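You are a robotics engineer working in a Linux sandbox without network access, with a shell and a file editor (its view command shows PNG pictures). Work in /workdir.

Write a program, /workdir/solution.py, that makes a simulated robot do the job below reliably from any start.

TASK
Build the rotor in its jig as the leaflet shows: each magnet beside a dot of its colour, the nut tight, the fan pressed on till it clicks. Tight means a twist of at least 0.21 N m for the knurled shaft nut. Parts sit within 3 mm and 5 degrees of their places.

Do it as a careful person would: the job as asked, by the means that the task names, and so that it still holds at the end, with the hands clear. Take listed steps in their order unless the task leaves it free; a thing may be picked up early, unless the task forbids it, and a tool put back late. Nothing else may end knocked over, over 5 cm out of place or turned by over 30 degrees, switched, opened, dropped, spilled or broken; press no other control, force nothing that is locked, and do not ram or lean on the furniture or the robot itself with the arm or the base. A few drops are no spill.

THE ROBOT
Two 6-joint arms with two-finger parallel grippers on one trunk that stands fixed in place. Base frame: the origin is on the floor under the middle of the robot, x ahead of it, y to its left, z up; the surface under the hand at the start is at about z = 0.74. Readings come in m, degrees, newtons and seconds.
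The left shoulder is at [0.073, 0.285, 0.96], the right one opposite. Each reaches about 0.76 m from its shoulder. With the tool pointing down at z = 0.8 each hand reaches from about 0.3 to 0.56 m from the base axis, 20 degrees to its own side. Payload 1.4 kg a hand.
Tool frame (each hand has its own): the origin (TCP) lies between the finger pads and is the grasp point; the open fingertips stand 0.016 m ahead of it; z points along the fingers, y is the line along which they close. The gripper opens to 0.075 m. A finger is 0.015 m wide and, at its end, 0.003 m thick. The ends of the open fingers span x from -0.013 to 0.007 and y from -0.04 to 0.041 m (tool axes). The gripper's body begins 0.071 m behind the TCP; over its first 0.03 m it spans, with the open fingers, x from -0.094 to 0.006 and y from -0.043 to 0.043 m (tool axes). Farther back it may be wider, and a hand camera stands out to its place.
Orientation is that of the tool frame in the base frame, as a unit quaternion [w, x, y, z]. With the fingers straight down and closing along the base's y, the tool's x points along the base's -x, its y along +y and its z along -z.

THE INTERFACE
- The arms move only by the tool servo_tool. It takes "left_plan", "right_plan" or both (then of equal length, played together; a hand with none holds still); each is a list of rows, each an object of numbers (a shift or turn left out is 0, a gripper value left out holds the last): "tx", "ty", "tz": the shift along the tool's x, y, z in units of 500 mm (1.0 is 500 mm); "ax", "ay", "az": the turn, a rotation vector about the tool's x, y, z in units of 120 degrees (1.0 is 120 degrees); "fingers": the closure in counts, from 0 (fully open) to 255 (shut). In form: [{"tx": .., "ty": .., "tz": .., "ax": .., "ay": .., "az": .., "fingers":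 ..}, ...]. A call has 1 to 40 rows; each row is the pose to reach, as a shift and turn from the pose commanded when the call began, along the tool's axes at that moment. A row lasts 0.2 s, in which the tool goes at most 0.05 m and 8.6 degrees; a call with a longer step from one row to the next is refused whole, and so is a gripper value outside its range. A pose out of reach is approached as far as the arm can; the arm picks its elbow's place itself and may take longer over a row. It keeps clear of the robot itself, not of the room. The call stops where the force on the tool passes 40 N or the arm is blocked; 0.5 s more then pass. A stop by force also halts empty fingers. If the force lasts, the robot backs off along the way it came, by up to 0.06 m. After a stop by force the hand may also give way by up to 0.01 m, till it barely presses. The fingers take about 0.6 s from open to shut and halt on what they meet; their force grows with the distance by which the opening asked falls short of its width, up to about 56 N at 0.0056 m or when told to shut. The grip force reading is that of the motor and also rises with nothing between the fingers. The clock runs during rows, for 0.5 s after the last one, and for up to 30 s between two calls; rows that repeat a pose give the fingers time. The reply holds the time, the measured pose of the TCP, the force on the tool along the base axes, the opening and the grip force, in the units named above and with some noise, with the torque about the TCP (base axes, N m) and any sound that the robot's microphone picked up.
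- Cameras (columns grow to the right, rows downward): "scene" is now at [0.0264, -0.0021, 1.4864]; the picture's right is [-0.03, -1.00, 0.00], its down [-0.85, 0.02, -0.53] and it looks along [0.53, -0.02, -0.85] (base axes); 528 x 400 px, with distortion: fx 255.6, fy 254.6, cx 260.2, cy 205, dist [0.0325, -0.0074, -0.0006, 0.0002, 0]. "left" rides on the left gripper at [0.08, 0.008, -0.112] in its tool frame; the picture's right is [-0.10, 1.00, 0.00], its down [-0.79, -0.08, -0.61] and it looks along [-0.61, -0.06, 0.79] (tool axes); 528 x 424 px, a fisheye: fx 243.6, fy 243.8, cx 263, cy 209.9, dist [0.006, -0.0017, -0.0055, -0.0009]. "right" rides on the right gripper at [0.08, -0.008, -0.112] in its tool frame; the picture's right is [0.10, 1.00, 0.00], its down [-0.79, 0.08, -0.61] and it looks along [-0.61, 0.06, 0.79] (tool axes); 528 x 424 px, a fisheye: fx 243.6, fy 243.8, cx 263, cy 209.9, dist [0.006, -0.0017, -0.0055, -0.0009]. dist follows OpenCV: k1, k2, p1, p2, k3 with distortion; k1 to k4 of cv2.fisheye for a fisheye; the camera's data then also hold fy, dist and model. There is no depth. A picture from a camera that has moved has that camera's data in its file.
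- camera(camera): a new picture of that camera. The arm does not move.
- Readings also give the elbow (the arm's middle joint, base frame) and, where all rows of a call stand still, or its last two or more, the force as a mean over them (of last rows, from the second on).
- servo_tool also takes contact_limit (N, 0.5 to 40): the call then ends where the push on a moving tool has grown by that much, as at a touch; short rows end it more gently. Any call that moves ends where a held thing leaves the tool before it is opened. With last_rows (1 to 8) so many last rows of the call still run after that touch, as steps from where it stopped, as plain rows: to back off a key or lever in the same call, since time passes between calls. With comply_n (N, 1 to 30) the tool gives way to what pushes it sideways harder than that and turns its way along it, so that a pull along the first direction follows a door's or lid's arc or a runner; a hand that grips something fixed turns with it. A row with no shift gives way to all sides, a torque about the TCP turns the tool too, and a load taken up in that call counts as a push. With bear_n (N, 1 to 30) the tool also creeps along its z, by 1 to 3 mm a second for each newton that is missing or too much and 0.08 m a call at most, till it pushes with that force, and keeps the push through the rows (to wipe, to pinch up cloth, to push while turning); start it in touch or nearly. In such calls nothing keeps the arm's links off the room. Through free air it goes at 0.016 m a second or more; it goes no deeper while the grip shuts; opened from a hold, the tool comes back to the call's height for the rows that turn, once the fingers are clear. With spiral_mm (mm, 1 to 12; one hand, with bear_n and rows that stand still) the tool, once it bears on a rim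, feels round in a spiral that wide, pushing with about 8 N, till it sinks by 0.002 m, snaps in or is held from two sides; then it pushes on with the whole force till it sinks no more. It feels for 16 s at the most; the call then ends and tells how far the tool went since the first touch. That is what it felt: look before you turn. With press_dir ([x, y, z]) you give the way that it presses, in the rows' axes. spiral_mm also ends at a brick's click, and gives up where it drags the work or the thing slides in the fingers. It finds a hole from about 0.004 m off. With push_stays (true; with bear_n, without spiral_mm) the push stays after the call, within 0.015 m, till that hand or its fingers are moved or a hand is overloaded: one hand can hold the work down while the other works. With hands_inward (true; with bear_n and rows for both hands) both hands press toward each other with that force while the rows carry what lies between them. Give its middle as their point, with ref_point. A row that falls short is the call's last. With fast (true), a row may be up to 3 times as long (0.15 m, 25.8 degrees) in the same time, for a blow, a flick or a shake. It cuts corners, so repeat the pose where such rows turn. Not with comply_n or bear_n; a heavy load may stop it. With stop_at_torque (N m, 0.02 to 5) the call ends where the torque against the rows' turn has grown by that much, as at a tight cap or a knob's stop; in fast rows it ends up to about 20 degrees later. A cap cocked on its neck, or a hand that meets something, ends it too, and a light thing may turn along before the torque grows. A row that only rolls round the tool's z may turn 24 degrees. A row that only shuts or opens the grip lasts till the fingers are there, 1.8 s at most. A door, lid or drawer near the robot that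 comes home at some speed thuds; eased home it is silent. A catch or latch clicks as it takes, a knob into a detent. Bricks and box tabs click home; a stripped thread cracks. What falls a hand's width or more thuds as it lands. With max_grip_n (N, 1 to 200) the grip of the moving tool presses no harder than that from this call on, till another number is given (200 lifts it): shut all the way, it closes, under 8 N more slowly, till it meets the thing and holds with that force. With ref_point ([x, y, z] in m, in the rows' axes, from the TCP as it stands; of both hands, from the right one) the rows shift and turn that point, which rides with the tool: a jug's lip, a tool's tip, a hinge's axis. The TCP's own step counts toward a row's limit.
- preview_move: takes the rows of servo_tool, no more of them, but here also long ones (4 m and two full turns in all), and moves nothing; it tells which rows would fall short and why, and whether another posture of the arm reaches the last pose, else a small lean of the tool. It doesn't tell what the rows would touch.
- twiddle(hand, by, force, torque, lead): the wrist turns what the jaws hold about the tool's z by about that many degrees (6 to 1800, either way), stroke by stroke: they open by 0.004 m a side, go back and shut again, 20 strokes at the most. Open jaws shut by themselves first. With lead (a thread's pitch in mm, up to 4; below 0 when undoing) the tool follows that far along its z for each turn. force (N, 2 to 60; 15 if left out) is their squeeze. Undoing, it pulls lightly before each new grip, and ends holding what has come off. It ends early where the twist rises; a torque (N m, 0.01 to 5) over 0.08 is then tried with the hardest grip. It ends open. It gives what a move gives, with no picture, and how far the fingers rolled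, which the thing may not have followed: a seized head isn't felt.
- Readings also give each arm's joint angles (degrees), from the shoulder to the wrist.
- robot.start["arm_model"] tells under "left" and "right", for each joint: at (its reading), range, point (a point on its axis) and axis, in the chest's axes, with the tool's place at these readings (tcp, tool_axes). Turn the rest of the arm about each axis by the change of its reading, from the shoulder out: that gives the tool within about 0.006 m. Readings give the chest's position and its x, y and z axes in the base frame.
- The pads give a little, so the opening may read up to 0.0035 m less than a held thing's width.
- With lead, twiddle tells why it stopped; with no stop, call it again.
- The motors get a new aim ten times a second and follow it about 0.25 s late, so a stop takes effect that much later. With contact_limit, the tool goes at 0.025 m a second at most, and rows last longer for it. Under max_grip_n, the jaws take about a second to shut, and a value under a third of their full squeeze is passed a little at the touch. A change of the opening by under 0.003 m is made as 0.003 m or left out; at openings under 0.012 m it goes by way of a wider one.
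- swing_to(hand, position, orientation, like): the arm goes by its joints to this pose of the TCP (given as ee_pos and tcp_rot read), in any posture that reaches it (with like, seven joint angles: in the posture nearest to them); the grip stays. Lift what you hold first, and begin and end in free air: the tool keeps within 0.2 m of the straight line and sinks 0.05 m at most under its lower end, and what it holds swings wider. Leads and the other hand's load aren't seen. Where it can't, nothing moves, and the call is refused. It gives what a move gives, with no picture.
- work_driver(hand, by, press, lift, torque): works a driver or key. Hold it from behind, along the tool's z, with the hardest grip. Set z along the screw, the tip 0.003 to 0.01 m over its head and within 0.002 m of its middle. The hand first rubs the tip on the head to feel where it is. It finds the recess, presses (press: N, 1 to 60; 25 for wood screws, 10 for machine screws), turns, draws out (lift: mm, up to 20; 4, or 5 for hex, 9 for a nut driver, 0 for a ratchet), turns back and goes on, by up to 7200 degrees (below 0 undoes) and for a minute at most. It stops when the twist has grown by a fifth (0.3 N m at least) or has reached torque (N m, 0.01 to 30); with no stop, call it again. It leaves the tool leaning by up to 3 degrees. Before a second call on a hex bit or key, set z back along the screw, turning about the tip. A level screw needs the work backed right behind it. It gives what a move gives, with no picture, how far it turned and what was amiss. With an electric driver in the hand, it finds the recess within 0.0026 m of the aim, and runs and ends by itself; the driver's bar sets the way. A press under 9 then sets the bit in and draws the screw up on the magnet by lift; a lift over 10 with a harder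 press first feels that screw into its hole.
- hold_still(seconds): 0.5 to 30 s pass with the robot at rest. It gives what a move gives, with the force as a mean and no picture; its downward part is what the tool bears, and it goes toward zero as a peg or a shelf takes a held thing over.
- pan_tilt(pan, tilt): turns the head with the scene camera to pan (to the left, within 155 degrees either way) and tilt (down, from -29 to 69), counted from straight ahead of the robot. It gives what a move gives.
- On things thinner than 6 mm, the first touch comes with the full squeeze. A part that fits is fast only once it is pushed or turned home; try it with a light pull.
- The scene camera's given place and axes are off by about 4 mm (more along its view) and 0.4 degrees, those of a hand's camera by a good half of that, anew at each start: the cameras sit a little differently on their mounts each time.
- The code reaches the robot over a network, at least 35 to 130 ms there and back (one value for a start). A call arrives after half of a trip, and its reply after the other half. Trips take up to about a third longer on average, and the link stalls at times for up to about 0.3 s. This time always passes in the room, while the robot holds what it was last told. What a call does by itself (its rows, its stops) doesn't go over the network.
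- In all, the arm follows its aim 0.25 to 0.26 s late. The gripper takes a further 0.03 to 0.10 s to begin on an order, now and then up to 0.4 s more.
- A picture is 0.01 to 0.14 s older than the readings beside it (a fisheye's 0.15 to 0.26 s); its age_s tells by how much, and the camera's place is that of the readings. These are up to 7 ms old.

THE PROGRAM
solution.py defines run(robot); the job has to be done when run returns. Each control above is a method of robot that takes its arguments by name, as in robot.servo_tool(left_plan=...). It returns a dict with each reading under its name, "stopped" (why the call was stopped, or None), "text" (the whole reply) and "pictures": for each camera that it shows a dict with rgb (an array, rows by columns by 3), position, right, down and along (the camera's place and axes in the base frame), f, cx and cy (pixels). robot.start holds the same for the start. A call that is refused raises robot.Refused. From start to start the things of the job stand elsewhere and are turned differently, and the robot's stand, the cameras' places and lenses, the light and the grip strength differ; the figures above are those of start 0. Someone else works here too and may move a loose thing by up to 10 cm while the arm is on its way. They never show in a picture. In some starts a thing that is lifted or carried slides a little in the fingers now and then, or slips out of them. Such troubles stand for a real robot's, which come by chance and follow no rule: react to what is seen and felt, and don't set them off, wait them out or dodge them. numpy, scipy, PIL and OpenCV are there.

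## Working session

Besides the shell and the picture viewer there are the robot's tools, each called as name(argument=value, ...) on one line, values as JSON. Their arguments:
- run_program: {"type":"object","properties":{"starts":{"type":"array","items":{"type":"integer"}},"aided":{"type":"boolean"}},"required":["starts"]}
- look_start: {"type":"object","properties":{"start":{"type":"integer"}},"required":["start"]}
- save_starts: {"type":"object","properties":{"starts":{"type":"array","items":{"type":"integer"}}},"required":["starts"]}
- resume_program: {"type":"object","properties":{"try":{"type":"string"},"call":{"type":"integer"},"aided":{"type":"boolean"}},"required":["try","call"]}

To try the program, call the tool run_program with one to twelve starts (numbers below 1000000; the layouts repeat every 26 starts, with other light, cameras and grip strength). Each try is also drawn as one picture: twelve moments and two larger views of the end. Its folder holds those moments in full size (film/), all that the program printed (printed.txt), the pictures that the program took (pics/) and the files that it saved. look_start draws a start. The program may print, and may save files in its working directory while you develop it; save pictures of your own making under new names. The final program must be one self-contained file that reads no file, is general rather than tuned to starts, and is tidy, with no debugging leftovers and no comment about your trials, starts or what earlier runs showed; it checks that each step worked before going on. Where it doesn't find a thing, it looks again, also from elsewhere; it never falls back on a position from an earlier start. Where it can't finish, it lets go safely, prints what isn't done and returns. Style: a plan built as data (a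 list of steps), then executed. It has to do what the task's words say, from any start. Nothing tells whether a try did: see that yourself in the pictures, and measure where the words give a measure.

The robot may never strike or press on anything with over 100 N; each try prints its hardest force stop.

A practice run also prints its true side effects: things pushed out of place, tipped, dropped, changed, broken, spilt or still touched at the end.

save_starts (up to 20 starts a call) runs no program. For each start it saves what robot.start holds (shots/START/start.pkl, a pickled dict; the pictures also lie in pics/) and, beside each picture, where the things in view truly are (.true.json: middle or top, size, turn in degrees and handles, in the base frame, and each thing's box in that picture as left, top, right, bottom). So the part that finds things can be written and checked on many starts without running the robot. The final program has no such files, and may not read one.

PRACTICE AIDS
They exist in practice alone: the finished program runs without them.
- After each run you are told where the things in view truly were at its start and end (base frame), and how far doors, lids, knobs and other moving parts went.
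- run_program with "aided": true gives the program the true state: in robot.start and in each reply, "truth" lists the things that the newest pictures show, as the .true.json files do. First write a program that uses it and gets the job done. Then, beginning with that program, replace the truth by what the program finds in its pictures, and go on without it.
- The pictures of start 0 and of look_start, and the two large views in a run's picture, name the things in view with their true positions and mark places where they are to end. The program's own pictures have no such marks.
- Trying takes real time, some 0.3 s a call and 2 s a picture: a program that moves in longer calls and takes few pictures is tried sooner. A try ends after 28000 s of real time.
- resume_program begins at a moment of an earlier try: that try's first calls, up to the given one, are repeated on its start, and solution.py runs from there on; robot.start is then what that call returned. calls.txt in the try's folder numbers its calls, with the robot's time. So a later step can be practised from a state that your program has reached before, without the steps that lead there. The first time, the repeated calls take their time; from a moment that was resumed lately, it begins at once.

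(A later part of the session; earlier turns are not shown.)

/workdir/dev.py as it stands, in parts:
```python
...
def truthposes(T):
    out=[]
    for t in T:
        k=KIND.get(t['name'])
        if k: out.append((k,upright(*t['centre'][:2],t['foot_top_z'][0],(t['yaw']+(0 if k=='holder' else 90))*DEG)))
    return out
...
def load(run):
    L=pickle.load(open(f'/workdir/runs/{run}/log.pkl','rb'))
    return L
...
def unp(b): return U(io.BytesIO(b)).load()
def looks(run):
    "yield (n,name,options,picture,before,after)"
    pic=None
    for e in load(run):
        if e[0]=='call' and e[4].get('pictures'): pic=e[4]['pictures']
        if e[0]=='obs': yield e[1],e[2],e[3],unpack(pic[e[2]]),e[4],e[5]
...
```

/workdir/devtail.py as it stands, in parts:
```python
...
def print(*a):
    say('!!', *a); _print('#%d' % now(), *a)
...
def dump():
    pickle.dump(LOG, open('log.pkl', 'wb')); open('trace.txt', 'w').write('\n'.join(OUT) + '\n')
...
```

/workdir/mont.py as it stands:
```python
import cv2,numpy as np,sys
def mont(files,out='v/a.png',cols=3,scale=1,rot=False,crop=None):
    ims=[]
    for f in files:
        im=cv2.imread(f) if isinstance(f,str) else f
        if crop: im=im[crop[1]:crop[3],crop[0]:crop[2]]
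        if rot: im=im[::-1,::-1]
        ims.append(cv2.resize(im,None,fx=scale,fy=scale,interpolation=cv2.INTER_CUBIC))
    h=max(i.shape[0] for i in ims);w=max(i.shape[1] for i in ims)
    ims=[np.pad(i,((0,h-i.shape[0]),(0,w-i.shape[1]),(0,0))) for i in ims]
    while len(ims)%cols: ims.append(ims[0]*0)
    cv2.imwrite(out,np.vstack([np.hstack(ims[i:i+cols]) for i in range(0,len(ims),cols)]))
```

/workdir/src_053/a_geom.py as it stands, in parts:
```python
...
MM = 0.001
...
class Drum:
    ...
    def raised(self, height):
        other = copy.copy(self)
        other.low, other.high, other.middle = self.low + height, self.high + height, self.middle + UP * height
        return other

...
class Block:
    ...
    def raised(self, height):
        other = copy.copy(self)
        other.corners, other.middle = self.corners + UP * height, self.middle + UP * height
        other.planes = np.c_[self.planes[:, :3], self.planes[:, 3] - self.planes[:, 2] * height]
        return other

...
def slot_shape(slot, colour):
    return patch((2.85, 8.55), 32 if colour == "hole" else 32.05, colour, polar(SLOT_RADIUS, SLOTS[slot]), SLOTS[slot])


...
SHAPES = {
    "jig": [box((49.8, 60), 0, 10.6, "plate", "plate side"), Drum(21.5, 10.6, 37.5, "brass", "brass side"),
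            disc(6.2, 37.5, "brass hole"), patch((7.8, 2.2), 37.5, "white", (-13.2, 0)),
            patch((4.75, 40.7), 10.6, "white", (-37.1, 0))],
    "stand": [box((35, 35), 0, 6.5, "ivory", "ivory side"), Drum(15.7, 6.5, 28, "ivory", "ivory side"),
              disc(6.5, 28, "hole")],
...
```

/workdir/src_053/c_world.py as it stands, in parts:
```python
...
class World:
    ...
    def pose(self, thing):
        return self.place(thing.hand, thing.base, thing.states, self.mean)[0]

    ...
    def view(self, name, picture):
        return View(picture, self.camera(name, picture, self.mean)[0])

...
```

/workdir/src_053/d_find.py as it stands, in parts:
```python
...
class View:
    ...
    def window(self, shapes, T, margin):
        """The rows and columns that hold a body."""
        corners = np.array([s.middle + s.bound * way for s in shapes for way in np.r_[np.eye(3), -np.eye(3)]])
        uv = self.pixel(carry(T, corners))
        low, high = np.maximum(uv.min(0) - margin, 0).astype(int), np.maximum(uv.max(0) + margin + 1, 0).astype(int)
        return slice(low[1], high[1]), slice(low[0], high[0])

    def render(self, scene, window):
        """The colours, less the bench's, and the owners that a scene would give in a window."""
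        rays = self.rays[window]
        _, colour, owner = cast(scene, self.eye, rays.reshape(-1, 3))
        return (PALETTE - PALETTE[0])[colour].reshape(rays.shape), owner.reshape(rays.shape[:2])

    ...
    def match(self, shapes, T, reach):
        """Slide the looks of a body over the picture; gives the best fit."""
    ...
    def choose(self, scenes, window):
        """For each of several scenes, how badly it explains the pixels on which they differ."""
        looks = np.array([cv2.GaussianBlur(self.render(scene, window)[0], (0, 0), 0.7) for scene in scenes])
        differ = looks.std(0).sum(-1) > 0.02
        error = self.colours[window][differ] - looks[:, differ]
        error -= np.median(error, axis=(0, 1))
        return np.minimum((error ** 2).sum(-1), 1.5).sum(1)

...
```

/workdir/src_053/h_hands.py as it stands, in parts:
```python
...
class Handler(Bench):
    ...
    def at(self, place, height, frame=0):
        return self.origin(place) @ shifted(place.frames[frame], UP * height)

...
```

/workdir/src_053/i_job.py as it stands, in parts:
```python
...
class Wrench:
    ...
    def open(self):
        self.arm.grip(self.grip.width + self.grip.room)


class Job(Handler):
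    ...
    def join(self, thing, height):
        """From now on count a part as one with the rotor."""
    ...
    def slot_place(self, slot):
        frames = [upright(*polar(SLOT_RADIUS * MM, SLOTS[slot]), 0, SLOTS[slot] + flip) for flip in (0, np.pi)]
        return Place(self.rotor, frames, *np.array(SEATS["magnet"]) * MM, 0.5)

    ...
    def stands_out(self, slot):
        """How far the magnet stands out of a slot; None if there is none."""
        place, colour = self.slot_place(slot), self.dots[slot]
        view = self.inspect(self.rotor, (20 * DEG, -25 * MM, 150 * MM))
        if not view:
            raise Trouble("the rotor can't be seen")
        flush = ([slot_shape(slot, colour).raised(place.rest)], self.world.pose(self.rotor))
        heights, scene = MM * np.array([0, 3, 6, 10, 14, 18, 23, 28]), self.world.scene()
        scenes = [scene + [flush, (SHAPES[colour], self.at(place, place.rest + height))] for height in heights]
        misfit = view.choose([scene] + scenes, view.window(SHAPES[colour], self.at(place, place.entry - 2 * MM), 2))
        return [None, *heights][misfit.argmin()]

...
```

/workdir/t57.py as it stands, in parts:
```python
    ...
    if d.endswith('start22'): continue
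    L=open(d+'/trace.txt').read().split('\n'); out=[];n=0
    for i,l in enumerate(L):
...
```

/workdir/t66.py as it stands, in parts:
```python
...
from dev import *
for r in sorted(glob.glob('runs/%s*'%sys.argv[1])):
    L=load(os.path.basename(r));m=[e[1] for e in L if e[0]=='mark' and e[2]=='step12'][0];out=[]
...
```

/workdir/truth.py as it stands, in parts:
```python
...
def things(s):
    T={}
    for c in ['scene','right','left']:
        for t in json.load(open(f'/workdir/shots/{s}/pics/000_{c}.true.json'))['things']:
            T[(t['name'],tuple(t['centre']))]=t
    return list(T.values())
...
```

```bash
cd /workdir && cat > t68.py <<'E'
# all stands_out calls: margin of the true hypothesis with and without the leaflet
from dev import *
import re
for r in sorted(glob.glob('runs/%s*'%sys.argv[1])):
    run=os.path.basename(r);L=load(run);T=open(r+'/trace.txt').read().split('\n');out=[]
    marks={e[2]:e[3] for e in L if e[0]=='mark'}
    want={int(re.match(r' #(\d+)',T[i-1]).group(1)):int(T[i].split()[2]) for i in range(len(T)) if T[i].startswith('stands out')}
    calls={e[1]:e for e in L if e[0]=='call'}
    for n,name,kw,pic,b,a in looks(run):
        if n not in want: continue
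        slot=want[n];self=unp(marks[n]);view=self.world.view(name,pic)
        place, colour = self.slot_place(slot), self.dots[slot]
        p=self.at(place,place.rest)[:3,3]
        tr=[t for t in calls[n][4]['truth'] if 'magnet' in t['name'] and 'holder' not in t['name'] and np.linalg.norm(np.subtract(t['centre'][:2],p[:2]))<.011]
        th='%d'%round((tr[0]['foot_top_z'][1]-.827)*1e3) if tr else '-'
        flush = ([slot_shape(slot, colour).raised(place.rest)], self.world.pose(self.rotor))
        heights=MM * np.array([0, 3, 6, 10, 14, 18, 23, 28]);s=''
        for scene in (self.world.scene(),self.world.scene(self.world.things[0])):
            scenes = [scene + [flush, (SHAPES[colour], self.at(place, place.rest + height))] for height in heights]
            m=view.choose([scene] + scenes,view.window(SHAPES[colour], self.at(place, place.entry - 2 * MM), 2));o=np.argsort(m)
            N=['-',0,3,6,10,14,18,23,28];s+=' %s(%.0f%s)'%(N[o[0]],m[o[1]]-m[o[0]],'' if o[1]==2 else '>%s'%N[o[1]])
        out.append('%s%d=%s:%s'%(colour[0],slot,th,s))
    print(run[9:],' | '.join(out[:9]),flush=True)
E
timeout 570 python3 t68.py 053
```

```text
76 r0=-: -(135>0) -(135>0) | r0=0: 0(24) 0(24) | b1=0: 0(6) 0(6) | r2=0: 0(13) 0(13) | b3=0: 0(7) 0(7) | r4=0: 0(36) 0(36) | b5=0: 0(3) 0(3)
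77 r0=0: 0(25) 0(25) | b1=0: 0(2) 0(2) | r2=0: 0(29) 0(29) | b3=0: 0(6) 0(6) | r4=0: 0(12) 0(12) | b5=0: 0(3) 0(3)
78 r0=0: 0(28) 0(28) | b1=0: 0(7) 0(7) | r2=0: 0(11) 0(15) | b3=0: 0(8) 0(6) | r4=0: 0(42) 0(42) | b5=0: 0(4) 0(4)
79 r0=0: 0(25) 0(25) | b1=0: 0(7) 0(7) | r2=0: 0(18) 0(18) | b3=0: 0(8) 0(8) | r4=0: 0(40) 0(40) | b5=0: 0(5) 0(5)
80 r0=0: 0(29) 0(29) | b1=0: 0(3) 0(3) | r2=0: 0(32) 0(32) | b3=0: 0(7) 0(6) | r4=0: 0(14) 0(14) | b5=0: 0(5) 0(5)
81 r0=0: 0(32) 0(32) | b1=0: 0(4) 0(4) | r2=0: 0(32>-) 0(32>-) | b3=0: 0(7) 0(7) | r4=0: 0(16) 0(16) | b5=0: 0(4) 0(4)
82 r0=0: 0(19) 0(19) | b1=0: 0(2) 0(2) | r2=0: 0(38) 0(38) | b3=0: 0(7) 0(7) | r4=0: 0(16) 0(16) | b5=0: 0(4) 0(4)
83 r0=0: 0(21) 0(21) | b1=0: 0(7) 0(7) | r2=0: 0(14) 0(14) | b3=0: 0(5) 0(5) | r4=0: 0(35) 0(35) | b5=0: 0(3) 0(3)
84 r0=0: 0(22) 0(22) | b1=0: 0(2) 0(2) | r2=0: 0(27>-) 0(27>-) | b3=0: 0(6) 0(6) | r4=0: 0(9) 0(9) | b5=0: 0(3) 0(3)
85 r0=-: 0(25) 0(25) | b1=0: 0(3) 0(3) | r2=0: 0(20) 0(33) | b3=0: 10(14>0) 3(2>0) | b3=-: 10(0>6) 3(3>0) | b3=0: 10(12>0) 3(2>0) | b3=0: 10(7>6) 3(2>0) | b3=-: 10(5>0) 3(2>0) | b3=-: 10(11>0) 3(2>0)
86 
87 r0=0: 0(24) 0(24) | b1=-: -(82>0) -(82>0) | b1=0: 0(3) 0(3) | r2=0: 0(9) 0(9) | b3=0: 0(6) 0(6) | r4=0: 0(25) 0(25) | b5=0: 0(4) 0(4)
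```

```bash
cd /workdir && grep -c "stands out . 0\.0[0-9]" runs/*/trace.txt | grep -v ":0" | tr '\n' ' '; cat > t69.py <<'E'
# collect stands_out cases
from dev import *
import re
cases=[]
for r in sorted(sum((glob.glob('runs/%s*'%a) for a in sys.argv[2:]),[])):
    run=os.path.basename(r)
    try:
        L=load(run);T=open(r+'/trace.txt').read().split('\n')
        marks={e[2]:e[3] for e in L if e[0]=='mark'}
        want={int(re.match(r' #(\d+)',T[i-1]).group(1)):int(T[i].split()[2]) for i in range(len(T)) if T[i].startswith('stands out')}
        calls={e[1]:e for e in L if e[0]=='call'}
        for n,name,kw,pic,b,a in looks(run):
            if n not in want: continue
            slot=want[n];self=unp(marks[n]);view=self.world.view(name,pic)
            place, colour = self.slot_place(slot), self.dots[slot]
            p=self.at(place,place.rest)[:3,3];th=None
            for k in range(n,n-6,-1):
                tr=[t for t in calls[k][4].get('truth') or [] if 'magnet' in t['name'] and 'holder' not in t['name'] and np.linalg.norm(np.subtract(t['centre'][:2],p[:2]))<.011]
                if tr: th=round((tr[0]['foot_top_z'][1]-.827)*1e3);break
            flush = ([slot_shape(slot, colour).raised(place.rest)], self.world.pose(self.rotor))
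            heights=MM * np.array([0, 3, 6, 10, 14, 18, 23, 28]);scene=self.world.scene()
            scenes = [scene]+[scene + [flush, (SHAPES[colour], self.at(place, place.rest + height))] for height in heights]
            win=view.window(SHAPES[colour], self.at(place, place.entry - 2 * MM), 2)
            cases.append((run,n,slot,colour,th,view.colours[win],np.array([view.render(s,win)[0] for s in scenes])))
    except Exception as e: print(run,'skip',repr(e)[:80])
pickle.dump(cases,open(sys.argv[1],'wb'));print(len(cases))
E
(timeout 560 python3 t69.py so1.pkl 053 050 &  timeout 560 python3 t69.py so2.pkl 048 047 043; wait)
```

```text
runs/053_start85/trace.txt:8 96
136
```

```bash
cd /workdir && wc -l src/*.py && cat src/i_job.py
```

```text
  327 src/a_geom.py
  143 src/b_vision.py
  225 src/c_world.py
  154 src/d_find.py
  156 src/e_arm.py
  195 src/f_plan.py
  210 src/g_bench.py
  275 src/h_hands.py
  225 src/i_job.py
 1910 total


# ---------------------------------------------------------------- the job

SEATS = {   # mm over the bench at which a part's foot is in full view, meets the work, is let go and comes to rest
    "shaft": (49.5, 37.5, 22, 17), "core": (141.5, 129.5, 60, 55), "magnet": (122, 87, 72, 55),
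    "ring": (141.5, 129.5, 90, 87), "nut": (141.5, 129.5, 112, 107), "fan": (141.5, 129.5, 120, 115),
}
NUT_HOME, FAN_HOME = 100 * MM, 114 * MM
TIGHT = 0.21
SOCKET_PLAY = 12 * DEG   # by which a hand can turn the rotor either way in the jig


class Wrench:
    """A hand that is set round a part on the shaft; from the heading first to last it turns that clockwise."""

    def __init__(self, job, thing, grip):
        self.job, self.thing, self.grip, T = job, thing, grip, job.world.pose(thing)
        hand, self.pitch, self.first, self.last = best_swing(T, grip)
        self.arm, self.heading = job.arms[hand], self.first
        job.approach(self.arm, thing, inverse(T) @ self.tool(self.first), grip.width + grip.room)

    def tool(self, heading):
        return pose(self.job.world.pose(self.thing)[:3, 3]) @ gripping(self.grip, heading, self.pitch)

    def swing(self, heading):
        """Go round to a heading; gives the twist that is read there."""
        headings = np.linspace(self.heading, heading, int(abs(heading - self.heading) / (6.5 * DEG)) + 2)[1:]
        self.arm.follow([self.tool(each) for each in headings])
        self.heading = heading
        return self.job.rig.state[self.arm.hand + "_torque"][2]

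    def shut(self, heading):
        self.swing(heading)
        self.job.world.doubt(self.thing, spread(0.3, 0.3, 0.7, 0.3, 0.3, 0))
        self.job.look(self.arm.hand)
        self.arm.settle(self.tool(heading), PAD, (1.3 * MM, 1.1 * MM, 2 * DEG), tries=4)
        self.arm.shut_on(self.grip, self.thing.kind)

    def open(self):
        self.arm.grip(self.grip.width + self.grip.room)


class Job(Handler):
    """Each step of the job, and the check that goes with it."""

    twist = 0.0

    def place_of(self, kind):
        frames = [np.eye(4)] if kind in KEYED else ANY_YAW
        return Place(self.rotor or self.part["jig"], frames, *np.array(SEATS[kind]) * MM, 1)

    def join(self, thing, height):
        """From now on count a part as one with the rotor."""
        T = self.world.pose(thing) @ pose(-UP * height)
        self.world.remove(thing)
        self.rotor = self.rotor or self.world.add("rotor", T, RESTING)
        self.rotor.shapes = self.rotor.shapes + [shape.raised(height) for shape in thing.shapes]
        if thing.kind in KEYED:
            self.world.put(self.rotor, pose([*T[:2, 3], TABLE], T[:3, :3]), spread(0.7, 0.7, 0.3, 0.7, 0.7, 1.5))

    def rests_at(self, kind, height, within):
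        """Look from the side whether a part sits on the work at a height."""
        thing, place = self.part[kind], self.place_of(kind)
        before = self.world.pose(thing)
        self.world.put(thing, self.at(place, height), spread(0.7, 0.7, 2.5, 0.7, 0.7, 3))
        if not self.inspect(thing, ASIDE):
            self.world.put(thing, before, spread(2, 2, 4, 1, 1, 3))
            return False
        return self.offset(thing, place)[2] < height + within

    def surveyed(self):
        return bool(self.inspect(self.part["jig"]))

    def mount(self, kind):
        self.rig.snapped = False
        self.locate(self.part[kind])
        self.bring(self.part[kind], self.place_of(kind))

    def mounted(self, kind):
        rest = self.place_of(kind).rest
        there = self.rests_at(kind, rest, 2.5 * MM)
        if there and kind not in ("nut", "fan"):
            self.join(self.part[kind], rest)
        return there

    def slot_place(self, slot):
        frames = [upright(*polar(SLOT_RADIUS * MM, SLOTS[slot]), 0, SLOTS[slot] + flip) for flip in (0, np.pi)]
        return Place(self.rotor, frames, *np.array(SEATS["magnet"]) * MM, 0.5)

    def insert(self, slot):
        """Put a magnet of its dot's colour into a slot: one that has gone astray, else the handiest in the holder."""
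        place, colour = self.slot_place(slot), self.dots[slot]
        self.read_magnets()
        stock = [magnet for magnet in self.magnets if magnet.kind == colour]
        if len(stock) < self.dots[slot:].count(colour):
            stock = [self.world.add(colour, upright(*BENCH[1], TABLE), FOUND)]
            self.magnets += stock
            self.seek(stock[0])
        magnet = min(stock, key=lambda magnet: self.hold_for(magnet, place).cost)
        self.bring(magnet, place)
        self.magnets.remove(magnet)
        self.world.remove(magnet)

    def stands_out(self, slot):
        """How far the magnet stands out of a slot; None if there is none."""
        place, colour = self.slot_place(slot), self.dots[slot]
        view = self.inspect(self.rotor, (20 * DEG, -25 * MM, 150 * MM))
        if not view:
            raise Trouble("the rotor can't be seen")
        flush = ([slot_shape(slot, colour).raised(place.rest)], self.world.pose(self.rotor))
        heights, scene = MM * np.array([0, 3, 6, 10, 14, 18, 23, 28]), self.world.scene()
        scenes = [scene + [flush, (SHAPES[colour], self.at(place, place.rest + height))] for height in heights]
        misfit = view.choose([scene] + scenes, view.window(SHAPES[colour], self.at(place, place.entry - 2 * MM), 2))
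        return [None, *heights][misfit.argmin()]

    def inserted(self, slot):
        """Look whether the slot is filled, and push down a magnet that has stuck."""
        place = self.slot_place(slot)
        for _ in range(4):
            height = self.stands_out(slot)
            if not height:
                break
            top = self.at(place, place.entry + height)[:3, 3]
            self.press(self.rotor, self.tips_on(self.rotor, top, 0), (4, 4, 6, 8))
        if height == 0:
            self.rotor.shapes = self.rotor.shapes + [slot_shape(slot, self.dots[slot]).raised(place.rest)]
        return height == 0

    def tighten(self):
        """Run the nut down stroke by stroke till it is tight; the arm's own friction is read in an idle stroke."""
        wrench = Wrench(self, self.part["nut"], GRIPS["nut"][0]._replace(tips=4.7 * MM, force=200))
        legs = [(heading, wrench.swing(heading)) for heading in np.linspace(wrench.first, wrench.last, 7)[1:]]
        twists, tight = [], False
        for _ in range(45):
            wrench.shut(wrench.first)
            for count, (heading, friction) in enumerate(legs):
                twist = wrench.swing(heading) - friction
                twists = twists + [twist] if twist > 0.6 * TIGHT else []
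                tight = len(twists) > 1 and twist > 1.55 * TIGHT or len(twists) > 7
                if tight or min(len(twists), count + 1) > 2:
                    break
            wrench.open()
            if tight:
                self.twist = max(twists)
                break
        wrench.arm.withdraw()

    def tightened(self):
        done = self.rests_at("nut", NUT_HOME, 2 * MM) and self.twist >= TIGHT
        if done:
            self.join(self.part["nut"], NUT_HOME)
        return done

    def press_fan(self):
        fan = self.part["fan"]
        hub = carry(self.world.pose(fan), UP * 15 * MM)
        self.press(fan, self.tips_on(fan, hub, 16 * MM), (6, 12, 17, 22, 27, 32, 36, 36))

    def fan_pressed(self):
        return self.rests_at("fan", FAN_HOME, 0.8 * MM) and self.rig.snapped

    def centre(self):
        """Turn the rotor by its fan to one end of its play, where the light grip slips, and back to the middle."""
        wrench = Wrench(self, self.part["fan"], GRIPS["fan"][0]._replace(force=3))
        middle = (wrench.first + wrench.last) / 2
        wrench.shut(middle + SOCKET_PLAY / 2)
        wrench.swing(middle - SOCKET_PLAY)
        wrench.swing(middle)
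        wrench.open()
        wrench.arm.withdraw()

    def hands_clear(self):
        return all(self.parked(hand) for hand in HANDS)

    def attempt(self, step):
        """Do a step till its check passes, and put things right after each mishap."""
        self.tried.clear()
        for _ in range(TRIES):
            for action in (step.do, step.check):
                try:
                    if action(self, *step.arguments) and action is step.check:
                        return True
                except Trouble as trouble:
                    print(f"{step.text}: {trouble}")
                    if not self.recover():
                        return False
        return False

    def recover(self):
        """Tells whether the hands have come free."""
        for neatly in (True, False, False, False):
            try:
                self.let_go(neatly)
                return True
            except Trouble as trouble:
                print(f"letting go: {trouble}")
        return False


TRIES = 15
Step = namedtuple("Step", "text do check arguments", defaults=[()])
PLAN = [
    Step("find the jig and the parts", Job.survey, Job.surveyed),
    Step("set the shaft into the jig", Job.mount, Job.mounted, ("shaft",)),
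    Step("slide the core onto the shaft", Job.mount, Job.mounted, ("core",)),
    *(Step(f"put a magnet into slot {slot + 1}", Job.insert, Job.inserted, (slot,)) for slot in range(6)),
    Step("lay the end ring on", Job.mount, Job.mounted, ("ring",)),
    Step("set the nut on", Job.mount, Job.mounted, ("nut",)),
    Step("screw the nut tight", Job.tighten, Job.tightened),
    Step("set the fan on", Job.mount, Job.mounted, ("fan",)),
    Step("press the fan home", Job.press_fan, Job.fan_pressed),
    Step("turn the rotor square in the jig", Job.centre, Job.fan_pressed),
    Step("take the hands clear", Job.park, Job.hands_clear),
]


def run(robot):
    job = Job(robot)
    for number, step in enumerate(PLAN):
        if not job.attempt(step):
            job.attempt(PLAN[-1])
            print("Not done:", "; ".join(step.text for step in PLAN[number:-1]))
            return
    print(f"The rotor is built: the nut took {job.twist:.2f} N m and the fan clicked.")
```

```bash
cd /workdir && cat src/h_hands.py
```

```text
# ---------------------------------------------------------------- moving parts about

# A part may go to any of several like frames on a carrier. Heights over the frame: where the part is in full view,
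# where it meets the work, where it is let go and where it comes to rest. The fingers open by a share of their room.
Place = namedtuple("Place", "carrier frames show entry free rest opening")
ANY_YAW = [upright(0, 0, 0, yaw) for yaw in FULL_TURN]
# Where to peck, in mm along and across the hand's heading and degrees of twist.
PECKS = [(0, 0, 0), (0, 0, 0), (-1.3, 0, 0), (1.3, 0, 0), (0, 1.2, 4), (0, -1.2, -4), (-2.8, 0, 0), (2.8, 0, 0),
         (0, 0, 9), (0, 0, -9)]
SLOT_PECKS = [(0, 0, 0), (0, 0, 0), (1.2, 0, 0), (-1.3, 0, 0), (0, 0.9, 0), (0, -0.9, 0), (-2.6, 0, 0), (2.4, 0, 0),
              (-1.3, 0.9, 0), (-1.3, -0.9, 0)]
EASY_HOLD = 9


class Handler(Bench):
    """Picks parts up and puts them in places."""

    def origin(self, place):
        return self.world.pose(place.carrier) if place.carrier else pose(UP * TABLE)

    def at(self, place, height, frame=0):
        return self.origin(place) @ shifted(place.frames[frame], UP * height)

    def end(self, place):
        poses = [self.at(place, place.free, frame) for frame in range(len(place.frames))]
        return End(poses, place.show - place.free, place.opening)

    def offset(self, thing, place):
        """Where a thing is, counted from a place."""
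        return carry(inverse(self.origin(place)), self.world.pose(thing)[:3, 3]) - place.frames[0][:3, 3]

    def rise(self, thing):
        """How far a part has to go straight up to come clear of everything."""
        points, scene = carry(self.world.pose(thing), cloud(thing.shapes, 3 * MM)), self.world.standing(thing)
        return next((up for up in MM * np.arange(20, 100, 5) if clearance(points + UP * up, scene) > 8 * MM), 100 * MM)

    def hold_for(self, thing, place, start=None):
        """The easiest hold for taking a part to a place, from where it is or from another place."""
        T = self.world.pose(thing)
        here = self.end(start) if start else End(T @ ANY_YAW[:None if T[2, 2] < -0.7 else 1], self.rise(thing), 1)
        return best_hold([here, self.end(place)], GRIPS[thing.kind], self.world.standing(thing), failed=self.tried)

    def stopovers(self, thing, lie=STANDING):
        """Places where a part can be set down, each with a cost: free spots on the bench, and the shaft's stand."""
        scene, wobbly = self.world.standing(thing), thing.kind == "shaft" and lie is STANDING
        grid = [np.array([x, y, 0]) for x in np.arange(0.33, 0.61, 0.03) for y in np.arange(-0.39, 0.4, 0.03)]
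        free = [spot for spot in grid if clearance(spot[None] + UP * (TABLE + 3 * MM), scene, 70 * MM) > 60 * MM]
        places = [(0, Place(self.part["stand"], ANY_YAW, 40 * MM, 28 * MM, 12 * MM, IN_STAND, 1))] if wobbly else []
        for y in (0, 0.14, -0.14, 0.28, -0.28):
            spot = min(free, key=lambda spot: np.hypot(spot[0] - 0.42, spot[1] - y))
            frames = [shifted(T, spot) @ lie for T in ANY_YAW]
            places.append((20 * wobbly, Place(None, frames, 12 * MM, 0, -2 * MM if lie is STANDING else MM, 0, 1)))
        return places

    def bring(self, thing, place):
        """Move a part to its place; where no one grip serves, set it down on the way or draw it nearer."""
        for _ in range(8):
            cost, hold, stop = self.best_way(thing, place)
            if cost == np.inf:
                self.drag(thing)
            else:
                arm = self.pick(thing, hold)
                opening = hold.grip.width + stop.opening * hold.grip.room
                self.set_down(arm, stop._replace(frames=[stop.frames[hold.picks[1]]]), opening)
                if stop is place:
                    return
            self.locate(thing)
        raise Trouble(f"no grip on the {thing.kind} serves")

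    def best_way(self, thing, place):
        """The cost, first hold and first stop of the easiest way to a place; a toppled part is first stood up."""
        T = self.world.pose(thing)
        _, lie, _, onward = min(LOOKS[thing.kind], key=lambda look: tilt_of(T @ inverse(look.lie)))
        goals = [(0, place)] if lie is STANDING else self.stopovers(thing, onward)
        ways = [(cost + hold.cost, hold, goal) for cost, goal in goals for hold in [self.hold_for(thing, goal)]]
        easy = EASY_HOLD * (1 if lie is STANDING else 2)
        for cost, stop in self.stopovers(thing, lie):
            for frames in [[frame] for frame in stop.frames] if thing.kind in KEYED + MAGNETS else [stop.frames]:
                there, room = stop._replace(frames=frames), min(way[0] for way in ways) - 1.3 * easy - cost
                first = self.hold_for(thing, there) if room > 0 else NO_HOLD
                if first.cost < room:
                    second = min(more + self.hold_for(thing, goal, there).cost for more, goal in goals[:2])
                    ways.append((easy + cost + first.cost + min(second, 60), first, there))
        return min(ways, key=lambda way: way[0])

    def approach(self, arm, thing, tool, width):
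        """Bring the opened hand to a pose that is given in a thing's axes."""
        self.park(but=arm.hand)
        arm.grip(width)
        self.tried.append(self.world.pose(thing) @ tool)
        arm.travel(backed(self.tried[-1], RUN_UP))
        for height, tries in ((4 * MM, 1), (0, 8), (0, 0)):
            if not self.sees(arm.hand, thing, FAIR_SHARE / (4 if self.toppled(thing) else 1)):
                raise Trouble(f"the {thing.kind} isn't where it was")
            arm.settle(shifted(self.world.pose(thing) @ tool, UP * height), PAD, (0.9 * MM, 0.9 * MM, 0.8 * DEG), tries)

    def pick(self, thing, hold):
        arm, thing.base = self.arms[hold.hand], thing.base @ ANY_YAW[hold.picks[0]]
        self.approach(arm, thing, hold.tool, hold.grip.width + hold.grip.room)
        arm.shut_on(hold.grip, thing.kind)
        self.attach(arm, thing)
        self.lift(arm)
        return arm

    def attach(self, arm, thing):
        """The closing fingers centre a part and square it to their pads."""
        tool, T = arm.tool, self.world.pose(thing)
        across, pads = tool[:3, 1], level_axes(tool)
        own = across @ T[:3, :3]
        own = own * (np.abs(own) == np.abs(own).max() if thing.kind in MAGNETS or abs(own[2]) > 0.7 else [1, 1, 0])
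        R = turn(np.cross(T[:3, :3] @ unit(own), across)) @ T[:3, :3]
        height = (pads[:3, 3] - T[:3, 3]) @ T[:3, 2]
        middle = carry(T, UP * height)
        T = pose(middle - across * ((middle - tool[:3, 3]) @ across) - R[:, 2] * height, R)
        self.world.put(thing, T, spread(0.6, 0.3, 0.8, 0.4, 0.7, 0.5 if thing.kind in MAGNETS else 2), arm.hand, pads)
        arm.held, arm.held_width = thing, arm.width

    def lift(self, arm):
        arm.line(shifted(arm.tool, UP * self.rise(arm.held)), 6 * MM)

    def tool_for(self, arm, place, height, dodge=(0, 0, 0)):
        """The tool's pose with the held part at a height over a place, but shifted and twisted by dodge."""
        tool = nudged(self.at(place, height), [0, 0, 0, 0, 0, dodge[2] * DEG]) @ inverse(arm.held.base)
        return shifted(tool, level_axes(tool)[:3, :2] @ dodge[:2] * MM)

    def set_down(self, arm, place, opening):
        thing, twist = arm.held, 0
        arm.travel(self.tool_for(arm, place, place.show))
        if place.carrier:
            twist = self.enter(arm, place)
        else:
            self.straighten(arm, place)
            self.line_up(arm, place, place.show)
        self.lower(arm, place, twist)
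        self.release(arm, opening)
        self.world.put(thing, self.at(place, place.rest), RESTING)
        thing.upset = self.toppled(thing) or thing.upset and not place.carrier

    def effort(self, arm, place):
        """The cost of putting the held part in a place, as it now sits in the fingers."""
        tool = self.tool_for(arm, place, place.free)
        return strain(arm.hand, tool) + crowding(tool, arm.width + 6 * MM, self.world.standing())

    def straighten(self, arm, place):
        """Look at the held part, which may have slid a good way, and undo its tilt well clear of the work.

        Tells whether it was seen to hang straight."""
        for _ in range(3):
            seen = self.look(arm.hand, slips=(4, 15, 45)).get(arm.held, 0) > FAIR_SHARE
            if tilt_of(inverse(self.at(place, 0)) @ self.world.pose(arm.held)) < 5 * DEG:
                return seen
            if self.effort(arm, place) == np.inf:
                raise Trouble(f"the {arm.held.kind} has tipped in the fingers")
            arm.line(shifted(arm.tool, UP * 10 * MM))
            arm.follow(along(arm.tool, self.tool_for(arm, place, place.show + 12 * MM), 3 * MM, 2 * DEG))
        return False

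    def line_up(self, arm, place, height, dodge=(0, 0, 0)):
        """Look and correct till the held part hangs at a height over its place; tells whether it was seen there."""
        arm.line(self.tool_for(arm, place, height, dodge), 6 * MM)
        for _ in range(5):
            seen, before = self.sees(arm.hand, arm.held), arm.tool
            arm.settle(self.tool_for(arm, place, height, dodge), arm.held.base[:3, 3], (0.6 * MM, 1.3 * MM, 1.2 * DEG))
            if np.linalg.norm(gap(before, arm.tool)[:3]) < 2 * MM:
                break
        return seen

    def feel(self, arm, place, height, dodge):
        """Move the held part toward a height, though it may be in touch, and see where it has got to."""
        arm.line(self.tool_for(arm, place, height, dodge), 2.5 * MM)
        self.world.loosen(self.world.play[arm.hand], PLAY)
        self.look(arm.hand, slips=(2,))
        return self.offset(arm.held, place)

    def enter(self, arm, place):
        """Peck at the work till the held part goes on or in; gives the twist with which it did."""
        magnet, seat = arm.held.kind in MAGNETS, place.frames[0][:2, 3]
        short = 0.14 * (pitch_of(arm.tool) / DEG - 30)   # in a flat hand a magnet slides onward when it meets the rim
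        for dodge in np.subtract(SLOT_PECKS, (short, 0, 0)) if magnet else PECKS:
            if self.straighten(arm, place) and self.line_up(arm, place, place.entry + 4 * MM, dodge):
                x, y, z = self.feel(arm, place, place.entry - 4 * MM, dodge)
                if z < place.entry - 1.3 * MM or np.hypot(x, y) < (1.5 if magnet else 3 + np.hypot(*dodge[:2])) * MM:
                    x, y, z = self.feel(arm, place, place.entry - 9 * MM, (-short, 0, 0) if magnet else dodge)
                    if z < place.entry - 4.5 * MM and np.hypot(*seat + [x, y]) < np.hypot(*seat) + 3.5 * MM:
                        return dodge[2]
                arm.follow(along(arm.tool, self.tool_for(arm, place, place.entry + 6 * MM), 4 * MM, DEG), rest=0)
            arm.line(self.tool_for(arm, place, place.show, dodge))
        self.tried.append(arm.tool)
        raise Trouble(f"the {arm.held.kind} won't go on")

    def lower(self, arm, place, twist):
        """Let the held part down, twisting it where it binds; a twisted magnet would only turn the core."""
        height = self.offset(arm.held, place)[2]
        while height > place.free + 2 * MM:
            for more in (0, 0) if arm.held.kind in MAGNETS else (0, 4, -4, 9, -9, 15, -15):
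                now = self.feel(arm, place, max(height - 10 * MM, place.free - 2 * MM), (0, 0, twist + more))[2]
                if now < max(height - 3 * MM, place.free + 2 * MM):
                    height, twist = now, twist + more
                    break
            else:
                return

    def release(self, arm, opening):
        """Take the strain off the arm, open the fingers and draw back."""
        arm.line(arm.tool)
        self.world.put(arm.held, self.world.pose(arm.held), RESTING)
        arm.held = None
        arm.grip(opening)
        arm.withdraw()

    def tips_on(self, thing, point, width, hands=HANDS, roll=0.0):
        """The easiest hold that has the fingertips, width apart, just over a point; if rolled, their corner."""
        grip = grip_on(STANDING, 0, 1.5 + 2 * abs(roll), width / MM, 0, 0, ANY_HEADING)
        grip = grip._replace(point=TIP - [0, np.sign(roll) * 2.8 * MM, 0], roll=roll)
        hold = best_hold([End([pose(point)], 5 * MM, 0)], [grip], self.world.standing(thing), hands, self.tried)
        return hold._replace(tool=inverse(self.world.pose(thing)) @ pose(point) @ hold.tool) if hold.hand else hold

    def press(self, thing, hold, pushes, shift=None):
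        """Press on a thing with the fingertips, ever harder till just after it snaps; then draw it along by shift."""
        if not hold.hand:
            raise Trouble(f"the {thing.kind} is out of reach")
        arm, last = self.arms[hold.hand], 0
        self.approach(arm, thing, hold.tool, hold.grip.width)
        rotation = arm.tool[:3, :3]
        for push in pushes:
            snapped = self.rig.snapped
            arm.bear(rotation, np.linspace(last, push, 4))
            last = push
            if snapped:
                break
        if shift is not None:
            arm.bear(rotation, np.full(12, last), shift)
        arm.bear(rotation, np.linspace(last, 0, 4))
        arm.withdraw()

    def drag(self, thing):
        """Draw a part that can't be gripped where it is into the open, with the fingertips in its bore or behind it."""
        T, scene, options = self.world.pose(thing), self.world.standing(thing), []
        points = carry(T, cloud(thing.shapes, 4 * MM))
        low, high = points.min(0), points.max(0)
        for hand in HANDS:
            way = max((turn(UP * angle * DEG) @ inward(hand, T) for angle in (0, 20, -20, 40, -40, 80, -80)),
                      key=lambda way: min(clearance(points + (way * far + UP * 3) * MM, scene, 15 * MM)
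                                          for far in (20, 55)))
            if thing.kind in BORED and abs(T[2, 2]) > 0.7:
                point = np.r_[T[:2, 3], high[2]] - way * MM
            else:
                behind = (np.ptp(points @ way) + high[2] - low[2] + 10 * MM) / 2
                point = np.r_[(low + high)[:2] / 2, low[2]] - way * behind
            options += [(self.tips_on(thing, point, 0, [hand], roll * DEG), way * 55 * MM) for roll in (0, 60, -60)]
        hold, shift = min(options, key=lambda option: option[0].cost)
        self.press(thing, hold, (3, 6), shift)
        self.world.put(thing, shifted(T, shift), FOUND)

    def lay_down(self, arm, neatly):
        """Get rid of the held part: stand it up if that is asked and can be done, else lay it down as it hangs."""
        thing, tool = arm.held, pose([0, 0, 0], pointing(0, 25 * DEG))
        points = carry(tool, np.vstack([carry(thing.base, cloud(thing.shapes, 3 * MM)), finger_cloud(arm.width)]))
        lie = shifted(tool @ thing.base, -UP * points[:, 2].min())
        stops = [(50, place) for _, place in self.stopovers(thing, lie)] + (self.stopovers(thing) if neatly else [])
        stops = [(cost, place._replace(frames=[frame])) for cost, place in stops for frame in place.frames]
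        thing.upset = True
        self.lift(arm)
        self.set_down(arm, min(stops, key=lambda stop: stop[0] + self.effort(arm, stop[1]))[1], arm.width + 16 * MM)

    def let_go(self, neatly):
        """After a mishap: set down what is held, and draw the hands back."""
        for hand, arm in self.arms.items():
            if arm.held:
                self.lay_down(arm, neatly)
            elif not self.parked(hand):
                arm.grip(arm.width + 12 * MM)
                arm.line(lifted(hand, backed(arm.tool, 20 * MM), min(arm.tool[2, 3] + 50 * MM, 0.95)), 8 * MM)
```

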